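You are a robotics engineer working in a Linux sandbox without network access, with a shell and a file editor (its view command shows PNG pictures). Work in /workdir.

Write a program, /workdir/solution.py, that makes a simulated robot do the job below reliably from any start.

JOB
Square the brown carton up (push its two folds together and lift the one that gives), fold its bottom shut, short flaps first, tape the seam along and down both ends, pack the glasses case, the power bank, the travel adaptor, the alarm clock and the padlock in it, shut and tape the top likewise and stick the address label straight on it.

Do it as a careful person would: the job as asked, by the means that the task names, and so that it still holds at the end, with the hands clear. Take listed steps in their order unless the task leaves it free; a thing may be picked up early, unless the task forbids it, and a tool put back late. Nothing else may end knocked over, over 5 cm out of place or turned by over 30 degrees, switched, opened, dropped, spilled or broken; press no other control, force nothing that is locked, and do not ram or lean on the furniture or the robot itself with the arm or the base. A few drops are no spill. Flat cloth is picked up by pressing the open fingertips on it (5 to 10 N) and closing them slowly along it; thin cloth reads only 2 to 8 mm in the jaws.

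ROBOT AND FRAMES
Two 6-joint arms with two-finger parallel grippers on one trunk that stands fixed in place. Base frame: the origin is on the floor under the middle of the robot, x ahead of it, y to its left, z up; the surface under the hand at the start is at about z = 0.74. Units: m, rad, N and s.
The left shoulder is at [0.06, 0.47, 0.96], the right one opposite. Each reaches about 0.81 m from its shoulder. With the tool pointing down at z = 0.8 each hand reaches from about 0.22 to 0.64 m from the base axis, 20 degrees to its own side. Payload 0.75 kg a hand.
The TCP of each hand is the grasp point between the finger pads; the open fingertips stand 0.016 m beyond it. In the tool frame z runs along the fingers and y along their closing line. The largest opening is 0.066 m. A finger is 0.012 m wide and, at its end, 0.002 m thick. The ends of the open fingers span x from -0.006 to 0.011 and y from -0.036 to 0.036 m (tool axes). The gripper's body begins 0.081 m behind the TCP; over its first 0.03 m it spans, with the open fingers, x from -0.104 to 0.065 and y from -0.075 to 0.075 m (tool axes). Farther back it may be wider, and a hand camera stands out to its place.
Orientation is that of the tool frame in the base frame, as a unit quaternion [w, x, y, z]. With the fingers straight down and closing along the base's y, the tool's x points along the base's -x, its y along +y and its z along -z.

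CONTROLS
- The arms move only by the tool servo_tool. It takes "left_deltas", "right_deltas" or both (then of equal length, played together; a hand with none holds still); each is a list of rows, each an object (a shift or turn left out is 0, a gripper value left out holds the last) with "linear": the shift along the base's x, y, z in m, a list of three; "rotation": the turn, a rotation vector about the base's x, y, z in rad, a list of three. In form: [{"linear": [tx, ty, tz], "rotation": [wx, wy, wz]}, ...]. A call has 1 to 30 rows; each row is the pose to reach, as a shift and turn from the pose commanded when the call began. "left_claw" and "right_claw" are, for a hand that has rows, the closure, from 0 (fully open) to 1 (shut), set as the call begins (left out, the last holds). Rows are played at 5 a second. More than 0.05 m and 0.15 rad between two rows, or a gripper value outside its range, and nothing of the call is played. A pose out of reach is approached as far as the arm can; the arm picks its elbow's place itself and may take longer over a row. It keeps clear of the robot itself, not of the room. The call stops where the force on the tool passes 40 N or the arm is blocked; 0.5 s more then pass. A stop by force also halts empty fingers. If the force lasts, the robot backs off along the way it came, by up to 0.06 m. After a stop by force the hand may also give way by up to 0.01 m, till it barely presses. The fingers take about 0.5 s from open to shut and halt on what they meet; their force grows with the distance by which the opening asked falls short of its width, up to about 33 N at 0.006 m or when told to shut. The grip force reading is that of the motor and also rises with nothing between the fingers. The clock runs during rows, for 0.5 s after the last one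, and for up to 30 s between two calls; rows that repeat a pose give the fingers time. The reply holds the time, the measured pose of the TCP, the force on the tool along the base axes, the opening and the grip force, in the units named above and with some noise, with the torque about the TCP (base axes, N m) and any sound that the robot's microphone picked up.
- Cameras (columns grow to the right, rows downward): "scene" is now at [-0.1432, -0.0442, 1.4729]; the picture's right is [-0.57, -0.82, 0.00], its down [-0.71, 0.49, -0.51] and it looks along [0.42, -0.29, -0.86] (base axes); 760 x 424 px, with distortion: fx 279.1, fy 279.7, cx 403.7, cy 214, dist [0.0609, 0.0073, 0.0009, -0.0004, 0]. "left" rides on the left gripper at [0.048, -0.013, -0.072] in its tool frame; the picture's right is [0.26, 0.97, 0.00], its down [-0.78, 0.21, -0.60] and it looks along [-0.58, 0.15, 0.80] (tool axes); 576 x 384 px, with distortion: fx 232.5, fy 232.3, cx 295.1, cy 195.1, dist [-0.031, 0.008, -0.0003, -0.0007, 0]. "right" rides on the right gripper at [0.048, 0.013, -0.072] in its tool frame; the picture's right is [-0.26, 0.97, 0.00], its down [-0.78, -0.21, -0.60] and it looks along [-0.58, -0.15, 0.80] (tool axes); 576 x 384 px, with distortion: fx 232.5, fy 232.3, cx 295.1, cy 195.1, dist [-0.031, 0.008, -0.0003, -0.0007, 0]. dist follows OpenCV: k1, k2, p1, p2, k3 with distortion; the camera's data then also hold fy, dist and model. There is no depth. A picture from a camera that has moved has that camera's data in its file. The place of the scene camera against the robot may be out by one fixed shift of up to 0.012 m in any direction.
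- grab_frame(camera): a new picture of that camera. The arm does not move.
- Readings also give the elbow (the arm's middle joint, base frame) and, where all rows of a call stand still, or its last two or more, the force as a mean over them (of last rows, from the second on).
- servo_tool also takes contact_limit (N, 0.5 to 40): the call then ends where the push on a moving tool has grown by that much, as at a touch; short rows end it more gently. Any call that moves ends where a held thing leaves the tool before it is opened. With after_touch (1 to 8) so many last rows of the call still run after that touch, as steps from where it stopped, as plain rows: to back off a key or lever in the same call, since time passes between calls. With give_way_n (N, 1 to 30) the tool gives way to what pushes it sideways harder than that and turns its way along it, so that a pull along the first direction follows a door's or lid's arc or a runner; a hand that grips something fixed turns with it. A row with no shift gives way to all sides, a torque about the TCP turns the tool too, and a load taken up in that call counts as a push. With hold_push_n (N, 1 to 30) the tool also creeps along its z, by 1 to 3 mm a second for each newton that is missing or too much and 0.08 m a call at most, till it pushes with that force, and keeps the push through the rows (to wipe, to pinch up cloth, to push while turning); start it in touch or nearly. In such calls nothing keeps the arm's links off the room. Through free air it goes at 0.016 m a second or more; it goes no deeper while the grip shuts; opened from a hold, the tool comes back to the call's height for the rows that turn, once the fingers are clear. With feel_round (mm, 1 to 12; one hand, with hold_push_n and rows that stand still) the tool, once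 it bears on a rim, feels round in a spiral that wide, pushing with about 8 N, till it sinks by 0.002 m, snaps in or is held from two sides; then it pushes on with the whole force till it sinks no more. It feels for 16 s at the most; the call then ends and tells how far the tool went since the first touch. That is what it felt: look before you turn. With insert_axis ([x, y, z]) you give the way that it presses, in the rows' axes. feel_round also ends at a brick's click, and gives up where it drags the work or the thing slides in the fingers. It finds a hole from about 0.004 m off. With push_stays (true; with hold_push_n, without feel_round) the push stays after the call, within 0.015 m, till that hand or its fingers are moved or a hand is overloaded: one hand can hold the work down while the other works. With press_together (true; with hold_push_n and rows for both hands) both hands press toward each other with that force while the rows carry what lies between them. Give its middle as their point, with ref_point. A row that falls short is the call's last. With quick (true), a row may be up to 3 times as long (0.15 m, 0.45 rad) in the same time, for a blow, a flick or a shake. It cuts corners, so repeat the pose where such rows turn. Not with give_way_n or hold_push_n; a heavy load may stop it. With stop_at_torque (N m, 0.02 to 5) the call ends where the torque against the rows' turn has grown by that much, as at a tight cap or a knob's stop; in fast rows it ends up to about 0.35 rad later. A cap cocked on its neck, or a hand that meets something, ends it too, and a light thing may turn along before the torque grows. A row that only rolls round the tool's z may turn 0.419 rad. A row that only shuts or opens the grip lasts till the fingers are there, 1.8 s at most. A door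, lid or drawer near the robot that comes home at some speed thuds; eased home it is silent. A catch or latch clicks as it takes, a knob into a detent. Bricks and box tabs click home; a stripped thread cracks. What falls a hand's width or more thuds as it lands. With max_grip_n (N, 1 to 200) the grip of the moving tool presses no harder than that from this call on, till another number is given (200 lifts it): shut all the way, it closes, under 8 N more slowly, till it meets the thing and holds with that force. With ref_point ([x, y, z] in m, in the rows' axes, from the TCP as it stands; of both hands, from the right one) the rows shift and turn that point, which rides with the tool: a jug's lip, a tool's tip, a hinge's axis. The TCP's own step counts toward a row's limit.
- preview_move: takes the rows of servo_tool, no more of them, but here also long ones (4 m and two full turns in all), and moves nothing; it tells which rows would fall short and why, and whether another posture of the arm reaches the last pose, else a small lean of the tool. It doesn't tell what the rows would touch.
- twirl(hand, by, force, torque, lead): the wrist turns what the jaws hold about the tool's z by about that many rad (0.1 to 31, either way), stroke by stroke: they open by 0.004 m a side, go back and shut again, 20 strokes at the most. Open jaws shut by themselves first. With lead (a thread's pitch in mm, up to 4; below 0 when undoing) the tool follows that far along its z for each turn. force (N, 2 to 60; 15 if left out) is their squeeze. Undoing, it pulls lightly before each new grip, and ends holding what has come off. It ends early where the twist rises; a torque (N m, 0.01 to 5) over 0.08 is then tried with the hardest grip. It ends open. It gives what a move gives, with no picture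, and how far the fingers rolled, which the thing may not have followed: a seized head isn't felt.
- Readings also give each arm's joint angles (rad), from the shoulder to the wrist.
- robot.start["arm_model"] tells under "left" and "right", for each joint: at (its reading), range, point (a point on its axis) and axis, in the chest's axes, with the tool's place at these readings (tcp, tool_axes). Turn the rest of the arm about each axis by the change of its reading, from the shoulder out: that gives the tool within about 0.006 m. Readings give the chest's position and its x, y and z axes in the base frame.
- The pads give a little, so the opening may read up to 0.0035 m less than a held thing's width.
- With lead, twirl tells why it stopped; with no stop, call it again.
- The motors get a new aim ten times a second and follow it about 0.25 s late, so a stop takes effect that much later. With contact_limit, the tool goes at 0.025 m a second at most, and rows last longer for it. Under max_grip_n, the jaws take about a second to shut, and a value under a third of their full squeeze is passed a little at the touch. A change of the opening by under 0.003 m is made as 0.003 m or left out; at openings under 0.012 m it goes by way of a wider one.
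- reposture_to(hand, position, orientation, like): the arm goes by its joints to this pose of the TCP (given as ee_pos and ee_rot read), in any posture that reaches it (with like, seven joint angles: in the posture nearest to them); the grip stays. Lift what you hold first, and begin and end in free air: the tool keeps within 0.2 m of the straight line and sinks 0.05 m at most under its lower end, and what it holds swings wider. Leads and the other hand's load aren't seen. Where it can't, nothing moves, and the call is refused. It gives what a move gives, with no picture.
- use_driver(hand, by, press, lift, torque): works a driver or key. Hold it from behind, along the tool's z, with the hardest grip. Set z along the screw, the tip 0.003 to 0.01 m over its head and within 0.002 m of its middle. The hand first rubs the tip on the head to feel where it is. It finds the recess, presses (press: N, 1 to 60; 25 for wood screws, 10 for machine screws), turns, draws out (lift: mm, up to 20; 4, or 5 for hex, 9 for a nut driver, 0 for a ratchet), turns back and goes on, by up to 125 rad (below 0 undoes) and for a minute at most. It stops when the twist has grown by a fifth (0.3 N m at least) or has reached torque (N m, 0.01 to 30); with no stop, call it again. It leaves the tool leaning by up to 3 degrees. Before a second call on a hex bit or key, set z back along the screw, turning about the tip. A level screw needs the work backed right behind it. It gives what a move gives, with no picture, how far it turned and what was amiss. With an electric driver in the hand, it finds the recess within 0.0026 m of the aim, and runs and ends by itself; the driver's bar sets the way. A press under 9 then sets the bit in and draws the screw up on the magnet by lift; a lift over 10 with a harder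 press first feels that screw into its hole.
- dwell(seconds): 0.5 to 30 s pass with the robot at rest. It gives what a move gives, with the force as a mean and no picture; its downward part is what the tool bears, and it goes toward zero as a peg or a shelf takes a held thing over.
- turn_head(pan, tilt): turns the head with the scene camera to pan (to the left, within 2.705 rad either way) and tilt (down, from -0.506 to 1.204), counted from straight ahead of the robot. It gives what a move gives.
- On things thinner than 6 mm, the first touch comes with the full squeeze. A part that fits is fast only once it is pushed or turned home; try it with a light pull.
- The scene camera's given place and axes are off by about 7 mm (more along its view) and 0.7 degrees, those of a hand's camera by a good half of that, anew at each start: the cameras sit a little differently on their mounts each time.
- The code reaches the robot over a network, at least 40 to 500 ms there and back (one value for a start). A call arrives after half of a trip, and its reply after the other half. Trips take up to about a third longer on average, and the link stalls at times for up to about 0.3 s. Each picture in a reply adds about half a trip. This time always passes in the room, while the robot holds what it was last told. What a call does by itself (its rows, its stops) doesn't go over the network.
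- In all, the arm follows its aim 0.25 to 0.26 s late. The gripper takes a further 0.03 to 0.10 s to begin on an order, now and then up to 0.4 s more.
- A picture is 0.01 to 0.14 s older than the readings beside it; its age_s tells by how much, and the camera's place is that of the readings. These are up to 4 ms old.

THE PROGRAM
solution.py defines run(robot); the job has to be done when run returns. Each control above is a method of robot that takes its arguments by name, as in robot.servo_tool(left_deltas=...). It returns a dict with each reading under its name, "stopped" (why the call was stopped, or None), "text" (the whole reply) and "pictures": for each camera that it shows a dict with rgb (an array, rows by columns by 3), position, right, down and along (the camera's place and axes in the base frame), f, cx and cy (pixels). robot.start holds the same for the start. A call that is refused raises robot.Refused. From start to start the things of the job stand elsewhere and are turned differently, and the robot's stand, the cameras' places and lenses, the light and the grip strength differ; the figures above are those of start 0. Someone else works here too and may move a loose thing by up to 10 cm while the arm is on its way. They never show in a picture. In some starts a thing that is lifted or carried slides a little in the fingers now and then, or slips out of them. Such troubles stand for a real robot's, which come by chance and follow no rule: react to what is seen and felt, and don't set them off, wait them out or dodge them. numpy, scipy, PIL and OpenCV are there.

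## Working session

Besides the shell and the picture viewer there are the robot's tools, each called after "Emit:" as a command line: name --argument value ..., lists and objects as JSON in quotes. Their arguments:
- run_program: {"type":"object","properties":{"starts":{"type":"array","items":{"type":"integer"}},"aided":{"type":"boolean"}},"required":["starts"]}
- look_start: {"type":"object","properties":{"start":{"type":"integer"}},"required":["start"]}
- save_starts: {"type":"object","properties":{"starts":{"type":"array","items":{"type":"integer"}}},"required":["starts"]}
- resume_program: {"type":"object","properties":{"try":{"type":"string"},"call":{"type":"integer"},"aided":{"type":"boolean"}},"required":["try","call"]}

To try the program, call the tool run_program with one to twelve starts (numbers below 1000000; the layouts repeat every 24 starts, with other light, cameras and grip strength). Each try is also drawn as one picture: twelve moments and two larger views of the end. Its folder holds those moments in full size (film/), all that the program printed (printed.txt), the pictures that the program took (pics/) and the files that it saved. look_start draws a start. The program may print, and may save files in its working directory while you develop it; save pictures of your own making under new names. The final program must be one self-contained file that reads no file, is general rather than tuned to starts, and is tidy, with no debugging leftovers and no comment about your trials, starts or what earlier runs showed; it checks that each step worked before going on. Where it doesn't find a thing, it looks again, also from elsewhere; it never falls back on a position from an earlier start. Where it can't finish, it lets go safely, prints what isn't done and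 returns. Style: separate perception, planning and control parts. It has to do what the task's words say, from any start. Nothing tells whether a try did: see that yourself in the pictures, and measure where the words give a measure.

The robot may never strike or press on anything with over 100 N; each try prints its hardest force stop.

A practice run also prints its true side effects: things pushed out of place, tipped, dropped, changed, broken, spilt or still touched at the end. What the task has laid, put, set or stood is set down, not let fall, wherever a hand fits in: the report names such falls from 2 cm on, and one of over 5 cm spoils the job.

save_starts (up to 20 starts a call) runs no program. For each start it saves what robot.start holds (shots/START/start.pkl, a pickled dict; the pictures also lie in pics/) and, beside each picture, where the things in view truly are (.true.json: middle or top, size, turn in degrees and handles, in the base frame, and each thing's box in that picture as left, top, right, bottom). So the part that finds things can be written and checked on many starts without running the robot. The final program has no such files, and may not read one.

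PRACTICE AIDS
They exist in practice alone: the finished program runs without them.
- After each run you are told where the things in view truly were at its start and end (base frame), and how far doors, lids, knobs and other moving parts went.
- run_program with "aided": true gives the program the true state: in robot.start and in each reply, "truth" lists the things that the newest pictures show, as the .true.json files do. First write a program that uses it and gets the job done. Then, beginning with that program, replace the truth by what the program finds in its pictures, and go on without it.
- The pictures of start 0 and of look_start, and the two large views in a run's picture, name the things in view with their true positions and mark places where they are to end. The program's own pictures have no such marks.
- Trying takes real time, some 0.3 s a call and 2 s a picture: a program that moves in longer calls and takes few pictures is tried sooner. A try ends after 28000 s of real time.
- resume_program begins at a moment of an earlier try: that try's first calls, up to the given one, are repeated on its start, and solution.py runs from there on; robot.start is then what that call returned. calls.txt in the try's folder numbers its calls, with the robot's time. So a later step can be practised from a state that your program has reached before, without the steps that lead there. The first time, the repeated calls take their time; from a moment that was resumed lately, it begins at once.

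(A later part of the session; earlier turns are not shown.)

```bash
cat /tmp/bash_jobs.1000/16cc30b61a48/stdout
```

```text
== 0 {} mmmmm| mcpu 41
== 1 {} mmmm| mcpu 41
== 2 {} mmmmm| mmmcpu 45
== 3 {'label': -0.6} mmmmm| mmmmcpu 58
== 4 {} mmm| mmcpu 43
== 5 {} mmmm| mcpu 39
== 6 {} mmm| mmmcpu 39
== 7 {} mmm| mmmcpu 33
== 8 {} mmmmm| mmcpu 51
== 9 {} mmm| mmmcpu 31
== 10 {} mmm| mmmcpu 31
== 11 {} mm| case:None mcase:None mcase:None bank:None mcase:None case:None mcase:None mcase:None case:None mcase:None mcase:None case:None mcase:None case:None mmcpu 107
== 12 {'label': -1.3} mmm| mmmcpu 31
== 13 {} mmmm| mmcpu 38
== 14 {} mmmm| mmmmmcpu 36
== 15 {} mmmmm| mmmcpu 51
== 16 {} mmmmpadl:None DRAG padl ('left', array([-0.08,  0.04,  0.  ])) | mmcpu 45
== 17 {} mmm| mmmcpu 31
== 18 {} mmmm| mSLACK -0.05 left ['lay:31'] SLACK -0.05 left ['lay:35'] SLACK -0.05 left ['lay:36'] cpu 35
== 19 {} mmmm| mcpu 35
== 20 {} mmmm| mmcpu 41
== 21 {} mmmmm| mcpu 44
== 22 {} mmmmpadl:None DRAG padl ('left', array([-0.04,  0.02,  0.  ])) | mmcpu 47
== 23 {} mmmm| mmcpu 41
```

```bash
cd /workdir; dev/build dev
```

```text
(no output)
```

Emit:
run_program --starts '[1,2,3,4,5,6,7,8]' --aided true

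```text
start 1: the program ran to its end; ended at 909 s after 421 calls; force stops 0; side effects: none; picture: runs/115_start1/film.png
truly, at the start (base frame, m): brown carton middle [0.371, -0.369, 0.742], turned -69.0 degrees; glasses case middle [0.406, 0.087, 0.757], turned 31.0 degrees; brown carton inside top [0.332, -0.384, 0.841], turned -69.0 degrees; power bank middle [0.284, -0.102, 0.751], turned 144.0 degrees; travel adaptor middle [0.307, -0.19, 0.759], turned 92.0 degrees; alarm clock middle [0.445, -0.071, 0.752], turned -160.0 degrees; padlock middle [0.606, -0.265, 0.749], turned 17.0 degrees; address label middle [0.544, -0.049, 0.815], turned -84.0 degrees; brown carton left wall middle [0.361, -0.343, 0.749], turned to 2.0 degrees (shut 90.0, open 0.0); brown carton left bottom flap middle [0.274, -0.377, 0.749], turned to 0.0 degrees (shut 90.0, open 0.0); brown carton front bottom flap middle [0.28, -0.405, 0.742], turned to 0.0 degrees (shut 90.0, open 0.0); brown carton left top flap middle [0.448, -0.309, 0.749], turned to 0.0 degrees (shut 90.0, open 0.0); brown carton front top flap middle [0.462, -0.333, 0.742], turned to 0.0 degrees (shut 90.0, open 0.0); brown carton back wall middle [0.442, -0.551, 0.752], turned to 178.0 degrees (shut 90.0, open 0.0); brown carton back bottom flap middle [0.351, -0.586, 0.752], turned to 0.0 degrees (shut 90.0, open 0.0); brown carton back top flap middle [0.533, -0.515, 0.752], turned to 0.0 degrees (shut 90.0, open 0.0)
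truly, at the end (base frame, m): brown carton middle [0.338, -0.3, 0.886], turned -59.0 degrees; glasses case middle [0.406, 0.087, 0.757], turned 31.0 degrees; brown carton inside top [0.424, -0.249, 0.929], turned -59.0 degrees; power bank middle [0.268, -0.72, 0.751], turned 90.0 degrees; travel adaptor middle [0.248, -0.82, 0.759], turned 90.0 degrees; alarm clock middle [0.309, -0.939, 0.752], turned -151.0 degrees; padlock middle [0.606, -0.265, 0.749], turned 17.0 degrees; address label middle [0.544, -0.049, 0.815], turned -84.0 degrees; folded teal t-shirt middle [0.419, 0.655, 0.771], turned -89.0 degrees; folded teal t-shirt middle [0.411, 0.646, 0.75], turned -91.0 degrees; brown carton front bottom flap middle [0.381, -0.275, 0.934], turned to 90.2 degrees (shut 90.0, open 0.0)
truly, parts that move: brown carton left wall turns from 90 (shut) to 0 (open) degrees: 2 at the start, 2 to 135 on the way, 89.9 at the end; brown carton left bottom flap turns from 90 (shut) to 0 (open) degrees: 0 at the start, 0 to 107.9 on the way, 90 at the end; brown carton front bottom flap turns from 90 (shut) to 0 (open) degrees: 0 at the start, -0.3 to 90.3 on the way, 90.2 at the end; brown carton left top flap turns from 90 (shut) to 0 (open) degrees: 0 at the start, 0 to 0 on the way, 0 at the end; brown carton front top flap turns from 90 (shut) to 0 (open) degrees: 0 at the start, -2.1 to 6.4 on the way, 1.3 at the end; brown carton back wall turns from 90 (shut) to 0 (open) degrees: 178 at the start, 45 to 178 on the way, 90.1 at the end; brown carton back bottom flap turns from 90 (shut) to 0 (open) degrees: 0 at the start, 0 to 90.2 on the way, 90.2 at the end; brown carton back top flap turns from 90 (shut) to 0 (open) degrees: 0 at the start, -0.3 to 2.8 on the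 way, 1 at the end

start 2: the program ran to its end; ended at 931 s after 462 calls; force stops 0; side effects: none; picture: runs/115_start2/film.png
truly, at the start (base frame, m): glasses case middle [0.468, 0.088, 0.757], turned 71.0 degrees; brown carton inside top [0.427, -0.347, 0.841], turned -91.0 degrees; power bank middle [0.365, 0.022, 0.751], turned -78.0 degrees; travel adaptor middle [0.361, -0.107, 0.759], turned -179.0 degrees; alarm clock middle [0.495, -0.143, 0.752], turned -147.0 degrees; padlock middle [0.636, -0.128, 0.749], turned 106.0 degrees; address label middle [0.598, 0.052, 0.815], turned -122.0 degrees; folded teal t-shirt middle [0.519, 0.655, 0.771], turned -89.0 degrees; folded teal t-shirt middle [0.511, 0.646, 0.75], turned -91.0 degrees; brown carton left bottom flap middle [0.375, -0.319, 0.749], turned to 0.0 degrees (shut 90.0, open 0.0); brown carton front bottom flap middle [0.371, -0.346, 0.742], turned to 0.0 degrees (shut 90.0, open 0.0); brown carton left wall middle [0.469, -0.321, 0.749], turned to 2.0 degrees (shut 90.0, open 0.0); brown carton back bottom flap middle [0.368, -0.541, 0.752], turned to 0.0 degrees (shut 90.0, open 0.0); brown carton back wall middle [0.465, -0.543, 0.752], turned to 178.0 degrees (shut 90.0, open 0.0); brown carton left top flap middle [0.563, -0.322, 0.749], turned to 0.0 degrees (shut 90.0, open 0.0); brown carton front top flap middle [0.566, -0.35, 0.742], turned to 0.0 degrees (shut 90.0, open 0.0)
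truly, at the end (base frame, m): brown carton middle [0.336, -0.301, 0.886], turned -54.0 degrees; glasses case middle [0.464, 0.087, 0.757], turned 91.0 degrees; brown carton inside top [0.416, -0.242, 0.929], turned -54.0 degrees; power bank middle [0.356, -0.936, 0.751], turned -89.0 degrees; travel adaptor middle [0.463, 0.207, 0.759], turned -179.0 degrees; alarm clock middle [0.602, 0.191, 0.752], turned -149.0 degrees; padlock middle [0.349, 0.123, 0.749], turned 154.0 degrees; address label middle [0.598, 0.052, 0.815], turned -122.0 degrees; brown carton front bottom flap middle [0.376, -0.271, 0.935], turned to 90.1 degrees (shut 90.0, open 0.0)
truly, parts that move: brown carton left bottom flap turns from 90 (shut) to 0 (open) degrees: 0 at the start, 0 to 106.6 on the way, 89.9 at the end; brown carton front bottom flap turns from 90 (shut) to 0 (open) degrees: 0 at the start, -0.7 to 90.3 on the way, 90.1 at the end; brown carton left wall turns from 90 (shut) to 0 (open) degrees: 2 at the start, 2 to 135 on the way, 90 at the end; brown carton back bottom flap turns from 90 (shut) to 0 (open) degrees: 0 at the start, 0 to 90.3 on the way, 90.2 at the end; brown carton back wall turns from 90 (shut) to 0 (open) degrees: 178 at the start, 45 to 178 on the way, 90 at the end; brown carton left top flap turns from 90 (shut) to 0 (open) degrees: 0 at the start, 0 to 0 on the way, 0 at the end; brown carton front top flap turns from 90 (shut) to 0 (open) degrees: 0 at the start, -3.2 to 6.5 on the way, 0.8 at the end; brown carton back top flap turns from 90 (shut) to 0 (open) degrees: 0 at the start, -0.5 to 4.5 on the way, 0.1 at the end

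start 3: the program ran to its end; ended at 1547 s after 803 calls; force stops 0; side effects: none; picture: runs/115_start3/film.png
truly, at the start (base frame, m): glasses case middle [0.442, -0.014, 0.757], turned 3.0 degrees; brown carton inside top [0.403, -0.376, 0.841], turned -90.0 degrees; power bank middle [0.384, 0.084, 0.751], turned -179.0 degrees; travel adaptor middle [0.417, -0.104, 0.759], turned 49.0 degrees; alarm clock middle [0.505, -0.119, 0.752], turned -79.0 degrees; padlock middle [0.603, 0.049, 0.749], turned -107.0 degrees; address label middle [0.624, -0.125, 0.815], turned -98.0 degrees; folded teal t-shirt middle [0.519, 0.655, 0.771], turned -89.0 degrees; folded teal t-shirt middle [0.511, 0.646, 0.75], turned -91.0 degrees; brown carton left bottom flap middle [0.351, -0.349, 0.749], turned to 0.0 degrees (shut 90.0, open 0.0); brown carton front bottom flap middle [0.347, -0.376, 0.742], turned to 0.0 degrees (shut 90.0, open 0.0); brown carton left wall middle [0.445, -0.349, 0.749], turned to 2.0 degrees (shut 90.0, open 0.0); brown carton back bottom flap middle [0.347, -0.571, 0.752], turned to 0.0 degrees (shut 90.0, open 0.0); brown carton back wall middle [0.445, -0.571, 0.752], turned to 178.0 degrees (shut 90.0, open 0.0); brown carton left top flap middle [0.539, -0.349, 0.749], turned to 0.0 degrees (shut 90.0, open 0.0); brown carton front top flap middle [0.543, -0.376, 0.742], turned to 0.0 degrees (shut 90.0, open 0.0)
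truly, at the end (base frame, m): brown carton middle [0.52, -0.259, 0.79], turned -81.0 degrees; power bank middle [0.374, -0.003, 0.751], turned 179.0 degrees; travel adaptor middle [0.474, 0.019, 0.759], turned 60.0 degrees; alarm clock middle [0.517, 0.097, 0.752], turned -60.0 degrees; padlock middle [0.603, 0.049, 0.749], turned -107.0 degrees; address label middle [0.624, -0.125, 0.815], turned -98.0 degrees; brown carton right top flap middle [0.442, -0.398, 0.884], turned to 1.3 degrees (shut 90.0, open 0.0); brown carton back top flap middle [0.323, -0.29, 0.887], turned to -0.9 degrees (shut 90.0, open 0.0)
truly, parts that move: brown carton left bottom flap turns from 90 (shut) to 0 (open) degrees: 0 at the start, 0 to 107 on the way, 89.8 at the end; brown carton front bottom flap turns from 90 (shut) to 0 (open) degrees: 0 at the start, -0.6 to 90.3 on the way, 90.1 at the end; brown carton left wall turns from 90 (shut) to 0 (open) degrees: 2 at the start, 2 to 135 on the way, 90.2 at the end; brown carton back bottom flap turns from 90 (shut) to 0 (open) degrees: 0 at the start, -0.3 to 90.2 on the way, 90.1 at the end; brown carton back wall turns from 90 (shut) to 0 (open) degrees: 178 at the start, 45 to 178 on the way, 89.8 at the end; brown carton left top flap turns from 90 (shut) to 0 (open) degrees: 0 at the start, 0 to 9.4 on the way, 1.4 at the end; brown carton front top flap turns from 90 (shut) to 0 (open) degrees: 0 at the start, -2.3 to 5 on the way, 0 at the end; brown carton back top flap turns from 90 (shut) to 0 (open) degrees: 0 at the start, -2.2 to 3.2 on the way, -0.9 at the end

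start 4: the program ran to its end; ended at 1718 s after 853 calls; force stops 0; side effects: none; picture: runs/115_start4/film.png
truly, at the start (base frame, m): glasses case middle [0.391, 0.138, 0.757], turned 92.0 degrees; brown carton inside top [0.49, -0.297, 0.841], turned -100.0 degrees; power bank middle [0.336, -0.13, 0.751], turned 140.0 degrees; travel adaptor middle [0.587, 0.142, 0.759], turned -94.0 degrees; alarm clock middle [0.601, -0.117, 0.752], turned 60.0 degrees; padlock middle [0.472, -0.101, 0.749], turned 58.0 degrees; address label middle [0.571, 0.017, 0.815], turned -87.0 degrees; brown carton front bottom flap middle [0.435, -0.288, 0.742], turned to 0.0 degrees (shut 90.0, open 0.0); brown carton left bottom flap middle [0.444, -0.261, 0.749], turned to 0.0 degrees (shut 90.0, open 0.0); brown carton back bottom flap middle [0.401, -0.48, 0.752], turned to 0.0 degrees (shut 90.0, open 0.0); label feeder middle [0.589, 0.018, 0.777], turned -87.0 degrees; brown carton right bottom flap middle [0.4, -0.507, 0.745], turned to -0.0 degrees (shut 90.0, open 0.0); brown carton left wall middle [0.536, -0.277, 0.749], turned to 2.0 degrees (shut 90.0, open 0.0); brown carton back wall middle [0.497, -0.497, 0.752], turned to 178.0 degrees (shut 90.0, open 0.0); brown carton left top flap middle [0.628, -0.294, 0.749], turned to 0.0 degrees (shut 90.0, open 0.0); brown carton front top flap middle [0.627, -0.322, 0.742], turned to 0.0 degrees (shut 90.0, open 0.0)
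truly, at the end (base frame, m): travel adaptor middle [0.422, -0.227, 0.764], turned -80.0 degrees; address label middle [0.323, -0.232, 0.84], turned -173.0 degrees; folded teal t-shirt middle [0.469, 0.705, 0.771], turned -89.0 degrees; brown carton right top flap middle [0.381, -0.314, 0.834], turned to 89.9 degrees (shut 90.0, open 0.0); folded teal t-shirt middle [0.461, 0.696, 0.75], turned -91.0 degrees
truly, parts that move: brown carton front bottom flap turns from 90 (shut) to 0 (open) degrees: 0 at the start, -0.1 to 90.3 on the way, 90 at the end; brown carton left bottom flap turns from 90 (shut) to 0 (open) degrees: 0 at the start, 0 to 107.6 on the way, 89.8 at the end; brown carton back bottom flap turns from 90 (shut) to 0 (open) degrees: 0 at the start, -0.6 to 90.2 on the way, 90.1 at the end; brown carton right bottom flap turns from 90 (shut) to 0 (open) degrees: -0 at the start, -0 to 120.3 on the way, 89.8 at the end; brown carton left wall turns from 90 (shut) to 0 (open) degrees: 2 at the start, 2 to 135 on the way, 90 at the end; brown carton back wall turns from 90 (shut) to 0 (open) degrees: 178 at the start, 45 to 178 on the way, 90 at the end; brown carton left top flap turns from 90 (shut) to 0 (open) degrees: 0 at the start, 0 to 106.7 on the way, 89.9 at the end; brown carton front top flap turns from 90 (shut) to 0 (open) degrees: 0 at the start, -2.7 to 90.2 on the way, 90 at the end

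start 5: the program ran to its end; ended at 1296 s after 747 calls; force stops 0; side effects: none; picture: runs/115_start5/film.png
truly, at the start (base frame, m): glasses case middle [0.386, 0.136, 0.757], turned 74.0 degrees; brown carton inside top [0.357, -0.357, 0.841], turned -85.0 degrees; power bank middle [0.431, -0.06, 0.751], turned -94.0 degrees; travel adaptor middle [0.26, -0.168, 0.759], turned -68.0 degrees; alarm clock middle [0.339, -0.153, 0.752], turned -101.0 degrees; padlock middle [0.572, -0.167, 0.749], turned -108.0 degrees; address label middle [0.559, -0.018, 0.815], turned -75.0 degrees; folded teal t-shirt middle [0.419, 0.655, 0.771], turned -89.0 degrees; folded teal t-shirt middle [0.411, 0.646, 0.75], turned -91.0 degrees; brown carton left bottom flap middle [0.303, -0.334, 0.749], turned to 0.0 degrees (shut 90.0, open 0.0); brown carton front bottom flap middle [0.302, -0.362, 0.742], turned to 0.0 degrees (shut 90.0, open 0.0); brown carton left wall middle [0.396, -0.326, 0.749], turned to 2.0 degrees (shut 90.0, open 0.0); brown carton back bottom flap middle [0.32, -0.556, 0.752], turned to 0.0 degrees (shut 90.0, open 0.0); brown carton back wall middle [0.417, -0.547, 0.752], turned to 178.0 degrees (shut 90.0, open 0.0); brown carton left top flap middle [0.489, -0.317, 0.749], turned to 0.0 degrees (shut 90.0, open 0.0); brown carton front top flap middle [0.496, -0.344, 0.742], turned to 0.0 degrees (shut 90.0, open 0.0)
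truly, at the end (base frame, m): brown carton middle [0.531, -0.265, 0.79], turned -77.0 degrees; glasses case middle [0.398, -0.343, 0.764], turned 102.0 degrees; power bank middle [0.497, -0.345, 0.758], turned 100.0 degrees; travel adaptor middle [0.48, -0.267, 0.765], turned -75.0 degrees; alarm clock middle [0.422, 0.017, 0.752], turned -31.0 degrees; padlock middle [0.253, 0.073, 0.749], turned 30.0 degrees; address label middle [0.559, -0.018, 0.815], turned -75.0 degrees; folded teal t-shirt middle [0.419, 0.655, 0.771], turned -89.0 degrees; brown carton back top flap middle [0.337, -0.308, 0.887], turned to -0.1 degrees (shut 90.0, open 0.0); folded teal t-shirt middle [0.411, 0.646, 0.75], turned -91.0 degrees; brown carton right top flap middle [0.462, -0.409, 0.884], turned to 1.2 degrees (shut 90.0, open 0.0)
truly, parts that move: brown carton left bottom flap turns from 90 (shut) to 0 (open) degrees: 0 at the start, 0 to 106.9 on the way, 89.8 at the end; brown carton front bottom flap turns from 90 (shut) to 0 (open) degrees: 0 at the start, 0 to 90.3 on the way, 90 at the end; brown carton left wall turns from 90 (shut) to 0 (open) degrees: 2 at the start, 2 to 135 on the way, 90.1 at the end; brown carton back bottom flap turns from 90 (shut) to 0 (open) degrees: 0 at the start, 0 to 90.3 on the way, 90.1 at the end; brown carton back wall turns from 90 (shut) to 0 (open) degrees: 178 at the start, 45 to 178 on the way, 89.9 at the end; brown carton left top flap turns from 90 (shut) to 0 (open) degrees: 0 at the start, 0 to 7.2 on the way, 1.4 at the end; brown carton front top flap turns from 90 (shut) to 0 (open) degrees: 0 at the start, -2.3 to 5.8 on the way, -1.5 at the end; brown carton back top flap turns from 90 (shut) to 0 (open) degrees: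 0 at the start, -0.5 to 3.4 on the way, -0.1 at the end

start 6: the program ran to its end; ended at 1754 s after 815 calls; force stops 0; side effects: post label is still touched; picture: runs/115_start6/film.png
truly, at the start (base frame, m): glasses case middle [0.421, 0.25, 0.757], turned -121.0 degrees; brown carton inside top [0.495, -0.167, 0.841], turned -119.0 degrees; power bank middle [0.373, 0.082, 0.751], turned -11.0 degrees; travel adaptor middle [0.315, -0.051, 0.759], turned -51.0 degrees; alarm clock middle [0.471, 0.043, 0.752], turned 168.0 degrees; padlock middle [0.552, 0.21, 0.749], turned 60.0 degrees; address label middle [0.629, 0.053, 0.815], turned -68.0 degrees; brown carton back bottom flap middle [0.352, -0.31, 0.752], turned to 0.0 degrees (shut 90.0, open 0.0); brown carton right bottom flap middle [0.341, -0.336, 0.745], turned to -0.0 degrees (shut 90.0, open 0.0); brown carton front bottom flap middle [0.447, -0.14, 0.742], turned to 0.0 degrees (shut 90.0, open 0.0); brown carton left bottom flap middle [0.464, -0.118, 0.749], turned to 0.0 degrees (shut 90.0, open 0.0); brown carton back wall middle [0.437, -0.358, 0.752], turned to 178.0 degrees (shut 90.0, open 0.0); brown carton left wall middle [0.546, -0.164, 0.749], turned to 2.0 degrees (shut 90.0, open 0.0); brown carton back top flap middle [0.522, -0.406, 0.752], turned to 0.0 degrees (shut 90.0, open 0.0); brown carton front top flap middle [0.617, -0.236, 0.742], turned to 0.0 degrees (shut 90.0, open 0.0); brown carton left top flap middle [0.627, -0.21, 0.749], turned to 0.0 degrees (shut 90.0, open 0.0)
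truly, at the end (base frame, m): padlock middle [0.403, -0.122, 0.756], turned 15.0 degrees; address label middle [0.171, 0.642, 1.023], turned 136.0 degrees
truly, parts that move: brown carton back bottom flap turns from 90 (shut) to 0 (open) degrees: 0 at the start, -0.3 to 90.2 on the way, 90.1 at the end; brown carton right bottom flap turns from 90 (shut) to 0 (open) degrees: -0 at the start, -0 to 121 on the way, 89.8 at the end; brown carton front bottom flap turns from 90 (shut) to 0 (open) degrees: 0 at the start, -0.3 to 90.3 on the way, 90 at the end; brown carton left bottom flap turns from 90 (shut) to 0 (open) degrees: 0 at the start, 0 to 106.8 on the way, 89.8 at the end; brown carton back wall turns from 90 (shut) to 0 (open) degrees: 178 at the start, 45 to 178 on the way, 90.1 at the end; brown carton left wall turns from 90 (shut) to 0 (open) degrees: 2 at the start, 2 to 135 on the way, 89.9 at the end; brown carton back top flap turns from 90 (shut) to 0 (open) degrees: 0 at the start, -1.9 to 90.3 on the way, 90.1 at the end; brown carton front top flap turns from 90 (shut) to 0 (open) degrees: 0 at the start, -2.5 to 90.3 on the way, 90.1 at the end

start 7: the program ran to its end; ended at 1644 s after 788 calls; force stops 0; side effects: none; picture: runs/115_start7/film.png
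truly, at the start (base frame, m): glasses case middle [0.435, 0.219, 0.757], turned 166.0 degrees; brown carton inside top [0.513, -0.276, 0.841], turned -93.0 degrees; power bank middle [0.385, 0.066, 0.751], turned 107.0 degrees; travel adaptor middle [0.407, -0.086, 0.759], turned -54.0 degrees; alarm clock middle [0.522, 0.024, 0.752], turned -133.0 degrees; padlock middle [0.634, -0.103, 0.749], turned 97.0 degrees; address label middle [0.64, 0.1, 0.815], turned -65.0 degrees; folded teal t-shirt middle [0.519, 0.755, 0.771], turned -89.0 degrees; folded teal t-shirt middle [0.511, 0.746, 0.75], turned -91.0 degrees; brown carton left bottom flap middle [0.462, -0.246, 0.749], turned to 0.0 degrees (shut 90.0, open 0.0); brown carton front bottom flap middle [0.457, -0.273, 0.742], turned to 0.0 degrees (shut 90.0, open 0.0); brown carton back bottom flap middle [0.449, -0.468, 0.752], turned to 0.0 degrees (shut 90.0, open 0.0); brown carton right bottom flap middle [0.451, -0.496, 0.745], turned to -0.0 degrees (shut 90.0, open 0.0); brown carton left wall middle [0.556, -0.25, 0.749], turned to 2.0 degrees (shut 90.0, open 0.0); brown carton back wall middle [0.546, -0.472, 0.752], turned to 178.0 degrees (shut 90.0, open 0.0)
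truly, at the end (base frame, m): brown carton middle [0.511, -0.16, 0.79], turned -77.0 degrees; alarm clock middle [0.353, -0.131, 0.76], turned -77.0 degrees; address label middle [0.371, -0.182, 0.84], turned -167.0 degrees
truly, parts that move: brown carton left bottom flap turns from 90 (shut) to 0 (open) degrees: 0 at the start, 0 to 106.1 on the way, 89.8 at the end; brown carton front bottom flap turns from 90 (shut) to 0 (open) degrees: 0 at the start, -0.3 to 90.3 on the way, 90 at the end; brown carton back bottom flap turns from 90 (shut) to 0 (open) degrees: 0 at the start, -0.7 to 90.2 on the way, 90.1 at the end; brown carton right bottom flap turns from 90 (shut) to 0 (open) degrees: -0 at the start, -0 to 121.3 on the way, 89.8 at the end; brown carton left wall turns from 90 (shut) to 0 (open) degrees: 2 at the start, 2 to 135 on the way, 90 at the end; brown carton back wall turns from 90 (shut) to 0 (open) degrees: 178 at the start, 45 to 178 on the way, 90 at the end; brown carton left top flap turns from 90 (shut) to 0 (open) degrees: 0 at the start, 0 to 105.8 on the way, 89.9 at the end; brown carton front top flap turns from 90 (shut) to 0 (open) degrees: 0 at the start, -2.1 to 90.2 on the way, 90.1 at the end

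start 8: the program ran to its end; ended at 4670 s after 1818 calls; force stops 0; side effects: none; picture: runs/115_start8/film.png
truly, at the start (base frame, m): brown carton middle [0.412, -0.213, 0.742], turned -87.0 degrees; glasses case middle [0.403, 0.157, 0.757], turned 85.0 degrees; brown carton inside top [0.37, -0.215, 0.841], turned -87.0 degrees; power bank middle [0.502, 0.092, 0.751], turned -6.0 degrees; travel adaptor middle [0.336, 0.021, 0.759], turned 72.0 degrees; alarm clock middle [0.462, -0.022, 0.752], turned 103.0 degrees; padlock middle [0.546, -0.014, 0.749], turned 75.0 degrees; address label middle [0.511, 0.2, 0.815], turned -89.0 degrees; brown carton left bottom flap middle [0.317, -0.19, 0.749], turned to 0.0 degrees (shut 90.0, open 0.0); brown carton front bottom flap middle [0.315, -0.218, 0.742], turned to 0.0 degrees (shut 90.0, open 0.0); brown carton left wall middle [0.411, -0.185, 0.749], turned to 2.0 degrees (shut 90.0, open 0.0); label feeder middle [0.529, 0.2, 0.777], turned -89.0 degrees; brown carton back bottom flap middle [0.325, -0.413, 0.752], turned to 0.0 degrees (shut 90.0, open 0.0); brown carton back wall middle [0.422, -0.407, 0.752], turned to 178.0 degrees (shut 90.0, open 0.0); brown carton left top flap middle [0.504, -0.18, 0.749], turned to 0.0 degrees (shut 90.0, open 0.0); brown carton front top flap middle [0.51, -0.208, 0.742], turned to 0.0 degrees (shut 90.0, open 0.0)
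truly, at the end (base frame, m): glasses case middle [0.36, 0.318, 0.757], turned 91.0 degrees; brown carton inside top [0.37, -0.215, 0.841], turned -87.0 degrees; power bank middle [0.503, 0.11, 0.751], turned 4.0 degrees; travel adaptor middle [0.295, -0.602, 0.759], turned 89.0 degrees; alarm clock middle [0.513, -0.808, 0.752], turned 119.0 degrees; padlock middle [0.554, 0.009, 0.749], turned 81.0 degrees; address label middle [0.511, 0.2, 0.815], turned -89.0 degrees; brown carton back bottom flap middle [0.325, -0.413, 0.752], turned to 0.0 degrees (shut 90.0, open 0.0)
truly, parts that move: brown carton left bottom flap turns from 90 (shut) to 0 (open) degrees: 0 at the start, 0 to 0 on the way, 0 at the end; brown carton front bottom flap turns from 90 (shut) to 0 (open) degrees: 0 at the start, 0 to 0 on the way, 0 at the end; brown carton left wall turns from 90 (shut) to 0 (open) degrees: 2 at the start, 2 to 2 on the way, 2 at the end; brown carton back bottom flap turns from 90 (shut) to 0 (open) degrees: 0 at the start, 0 to 0 on the way, 0 at the end; brown carton back wall turns from 90 (shut) to 0 (open) degrees: 178 at the start, 178 to 178 on the way, 178 at the end; brown carton left top flap turns from 90 (shut) to 0 (open) degrees: 0 at the start, 0 to 0 on the way, 0 at the end; brown carton front top flap turns from 90 (shut) to 0 (open) degrees: 0 at the start, 0 to 0 on the way, 0 at the end; brown carton back top flap turns from 90 (shut) to 0 (open) degrees: 0 at the start, 0 to 0 on the way, 0 at the end
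```

```bash
cd /workdir; dev/ev 115 170 | cut -c1-1500
```

```text
== 115_start1
<0:0> <1:6> <2:45> clear_next: the power bank is not where it was @53 clear_next:209 put_aside:219 carry:169 take:131 <3:111> slide_flat: an arm fell short @129 slide_flat:39  <4:150> <5:179> <6:198> <7:250> 335 heard: thud tape_shut: (right hand): the held thing left the tool @335 tape_shut:142 set_down:156 travel:222  B0 <8:357> return_gun: the tape gun is not where it was @364 return_gun:46 take_gun:24 return_gun: the tape gun is not where it was @380 return_gun:46 take_gun:24 FAILED 421 
== 115_start2
<0:0> <1:6> <2:47> clear_next: (right hand): the held thing left the tool @58 clear_next:209 put_aside:219 carry:169 take:145  <3:162> <4:184> <5:213> <6:232> <7:284> ST -0.14 -0.03 x4  ST -0.14 -0.005 x2 NO ST -0.097 0.012 x6  ST -0.011 0.012 x2  ST 0.011 0.012 x2  ST 0.115 0.012 x10 NO ST 0.14 -0.006 x4  392 heard: thud tape_shut: (right hand): the held thing left the tool @392 tape_shut:142 set_down:156 travel:222  B0 <8:414> return_gun: the gun is not to be seen @417 return_gun:41 relocate:114 return_gun: the gun is not to be seen @429 return_gun:41 relocate:114 FAILED 462 
== 115_start3
<0:0> <1:6> <2:45> clear_next: the fingers missed the alarm clock @115 clear_next:209 put_aside:219 carry:169 take:139 <3:146> <4:158> <5:187> <6:206> <7:258> ST -0.097 0.012 x10 NO ST 0.115 0.012 x10 NO ST 0.14 -0.006 x2  ST 0.14 -0.025 x2  B0 <8:374> <9:377> <10:420> pack_next: (left hand): the held thing left the tool @451 pack_next:70 hand_across:52 carry:169 take:145  pack_next: the power bank is not under the hand @487 pack_next:70 stow:42 take:126 pack_next: the power bank is not under the hand @505 pack_next:70 stow:42 take:126 pack: the power bank is not under the hand @551 pack:76 pack_next:70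 stow:42 take:126 pack: the power bank is not under the hand @632 pack:76 pack_next:70 stow:42 take:126 FAILED 803 
== 115_start4
<0:0> <1:6> <2:47> clear_next: the power bank is not under the hand @72 clear_next:209 put_aside:219 carry:169 take:126 clear_next: the power bank is not under the hand @87 clear_next:209 put_aside:219 carry:169 take:126 <3:146> <4:169> <5:198> <6:217> <7:269> ST -0.14 -0.03 x4  ST 0.115 0.012 x10 NO ST 0.14 -0.025 x2  B0 <8:380> <9:383> <10:426> <11:567> <12:636> ST -0.14 -0.03 x4  ST -0.097 0.012 x10 NO ST 0.115 0.012 x10 NO ST 0.14 -0.025 x2  B0 <13:757> <14:760> DONE 853 t=1718 cpu=129 
== 115_start5
<0:0> <1:6> <2:48> <3:112> <4:124> <5:153> <6:172> <7:224> ST -0.14 -0.03 x4  ST -0.097 0.012 x6  ST 0.115 0.012 x10 NO ST 0.14 -0.006 x4  ST 0.14 -0.025 x2  B0 <8:341> <9:344> <10:388> pack_next: the travel adaptor is not under the hand @462 pack_next:70 stow:42 take:126 pack_next: the travel adaptor is not under the hand @478 pack_next:70 stow:42 take:126 pack: the travel adaptor is not under the hand @519 pack:76 pack_next:70 stow:42 take:126 pack: the travel adaptor is not under the hand @592 pack:76 pack_next:70 stow:42 take:126 FAILED 747 
== 115_start6
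<0:0> <1:6> <2:46> <3:95> <4:117> <5:146> <6:165> <7:217> B0 <8:315> <9:318> <10:361> pack_next: the fingers missed the power bank @422 pack_next:70 stow:42 take:139 pack_next: (right hand): the held thing left the tool @445 pack_next:70 stow:42 take:145  <11:544> <12:613> ST 0.14 -0.025 x2 NO B0 <13:713> <14:716> stick_label: the label stays on its feeder @748 stick_label:54 peel:22 stick_label: the left arm does not reach @768 stick_label:54 peel:17 travel:209 stick_label: the label is not to be seen @787 stick_label:54 peel:15 relocate:114 stick_label: the label is not to be seen @806 stick_label:54 peel:15 relocate:114 FAILED 815 
== 115_start7
<0:0> <1:6> <2:48> <3:112> <4:124> <5:153> <6:172> fold_flaps: an arm fell short @222 fold_flaps:33 bring:21 withdraw:69 travel:222  <7:233> ST 0.054 0.012 x2  ST 0.115 0.012 x10 NO B0 <8:341> <9:344> <10:387> <11:526> <12:595> B0 <13:693> <14:696> DONE 788 t=1644 cpu=108 
== 115_start8
<0:0> <1:6> <2:46> clear_next: the travel adaptor is not where it was @53 clear_next:209 put_aside:219 carry:169 take:131 clear_next: the padlock is not where it was @114 clear_next:209 put_aside:219 carry:169 take:131 clear_next: the fingers missed the padlock @136 clear_next:209 put_aside:219 carry:169 take:139 clear_next: the fingers missed the power bank @156 clear_next:209 put_aside:219 carry:169 take:139 clear_next: the power bank is not under the hand @173 clear_next:209 put_aside:219 carry:169 take:126 make_room: the power bank is not under the hand @182 make_room:201 clear_next:209 put_aside:219 carry:169 take:126 clear_next: an arm fell short @203 clear_next:205 relocate:109 withdraw:69 travel:222  clear_next: an arm fell short @238 clear_next:205 relocate:109 withdraw:69 travel:222  make_room: the items do not get to their places @756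 make_room:201  make_room: the items do not get to their places @1263 make_room:201  FAILED 1818 
```

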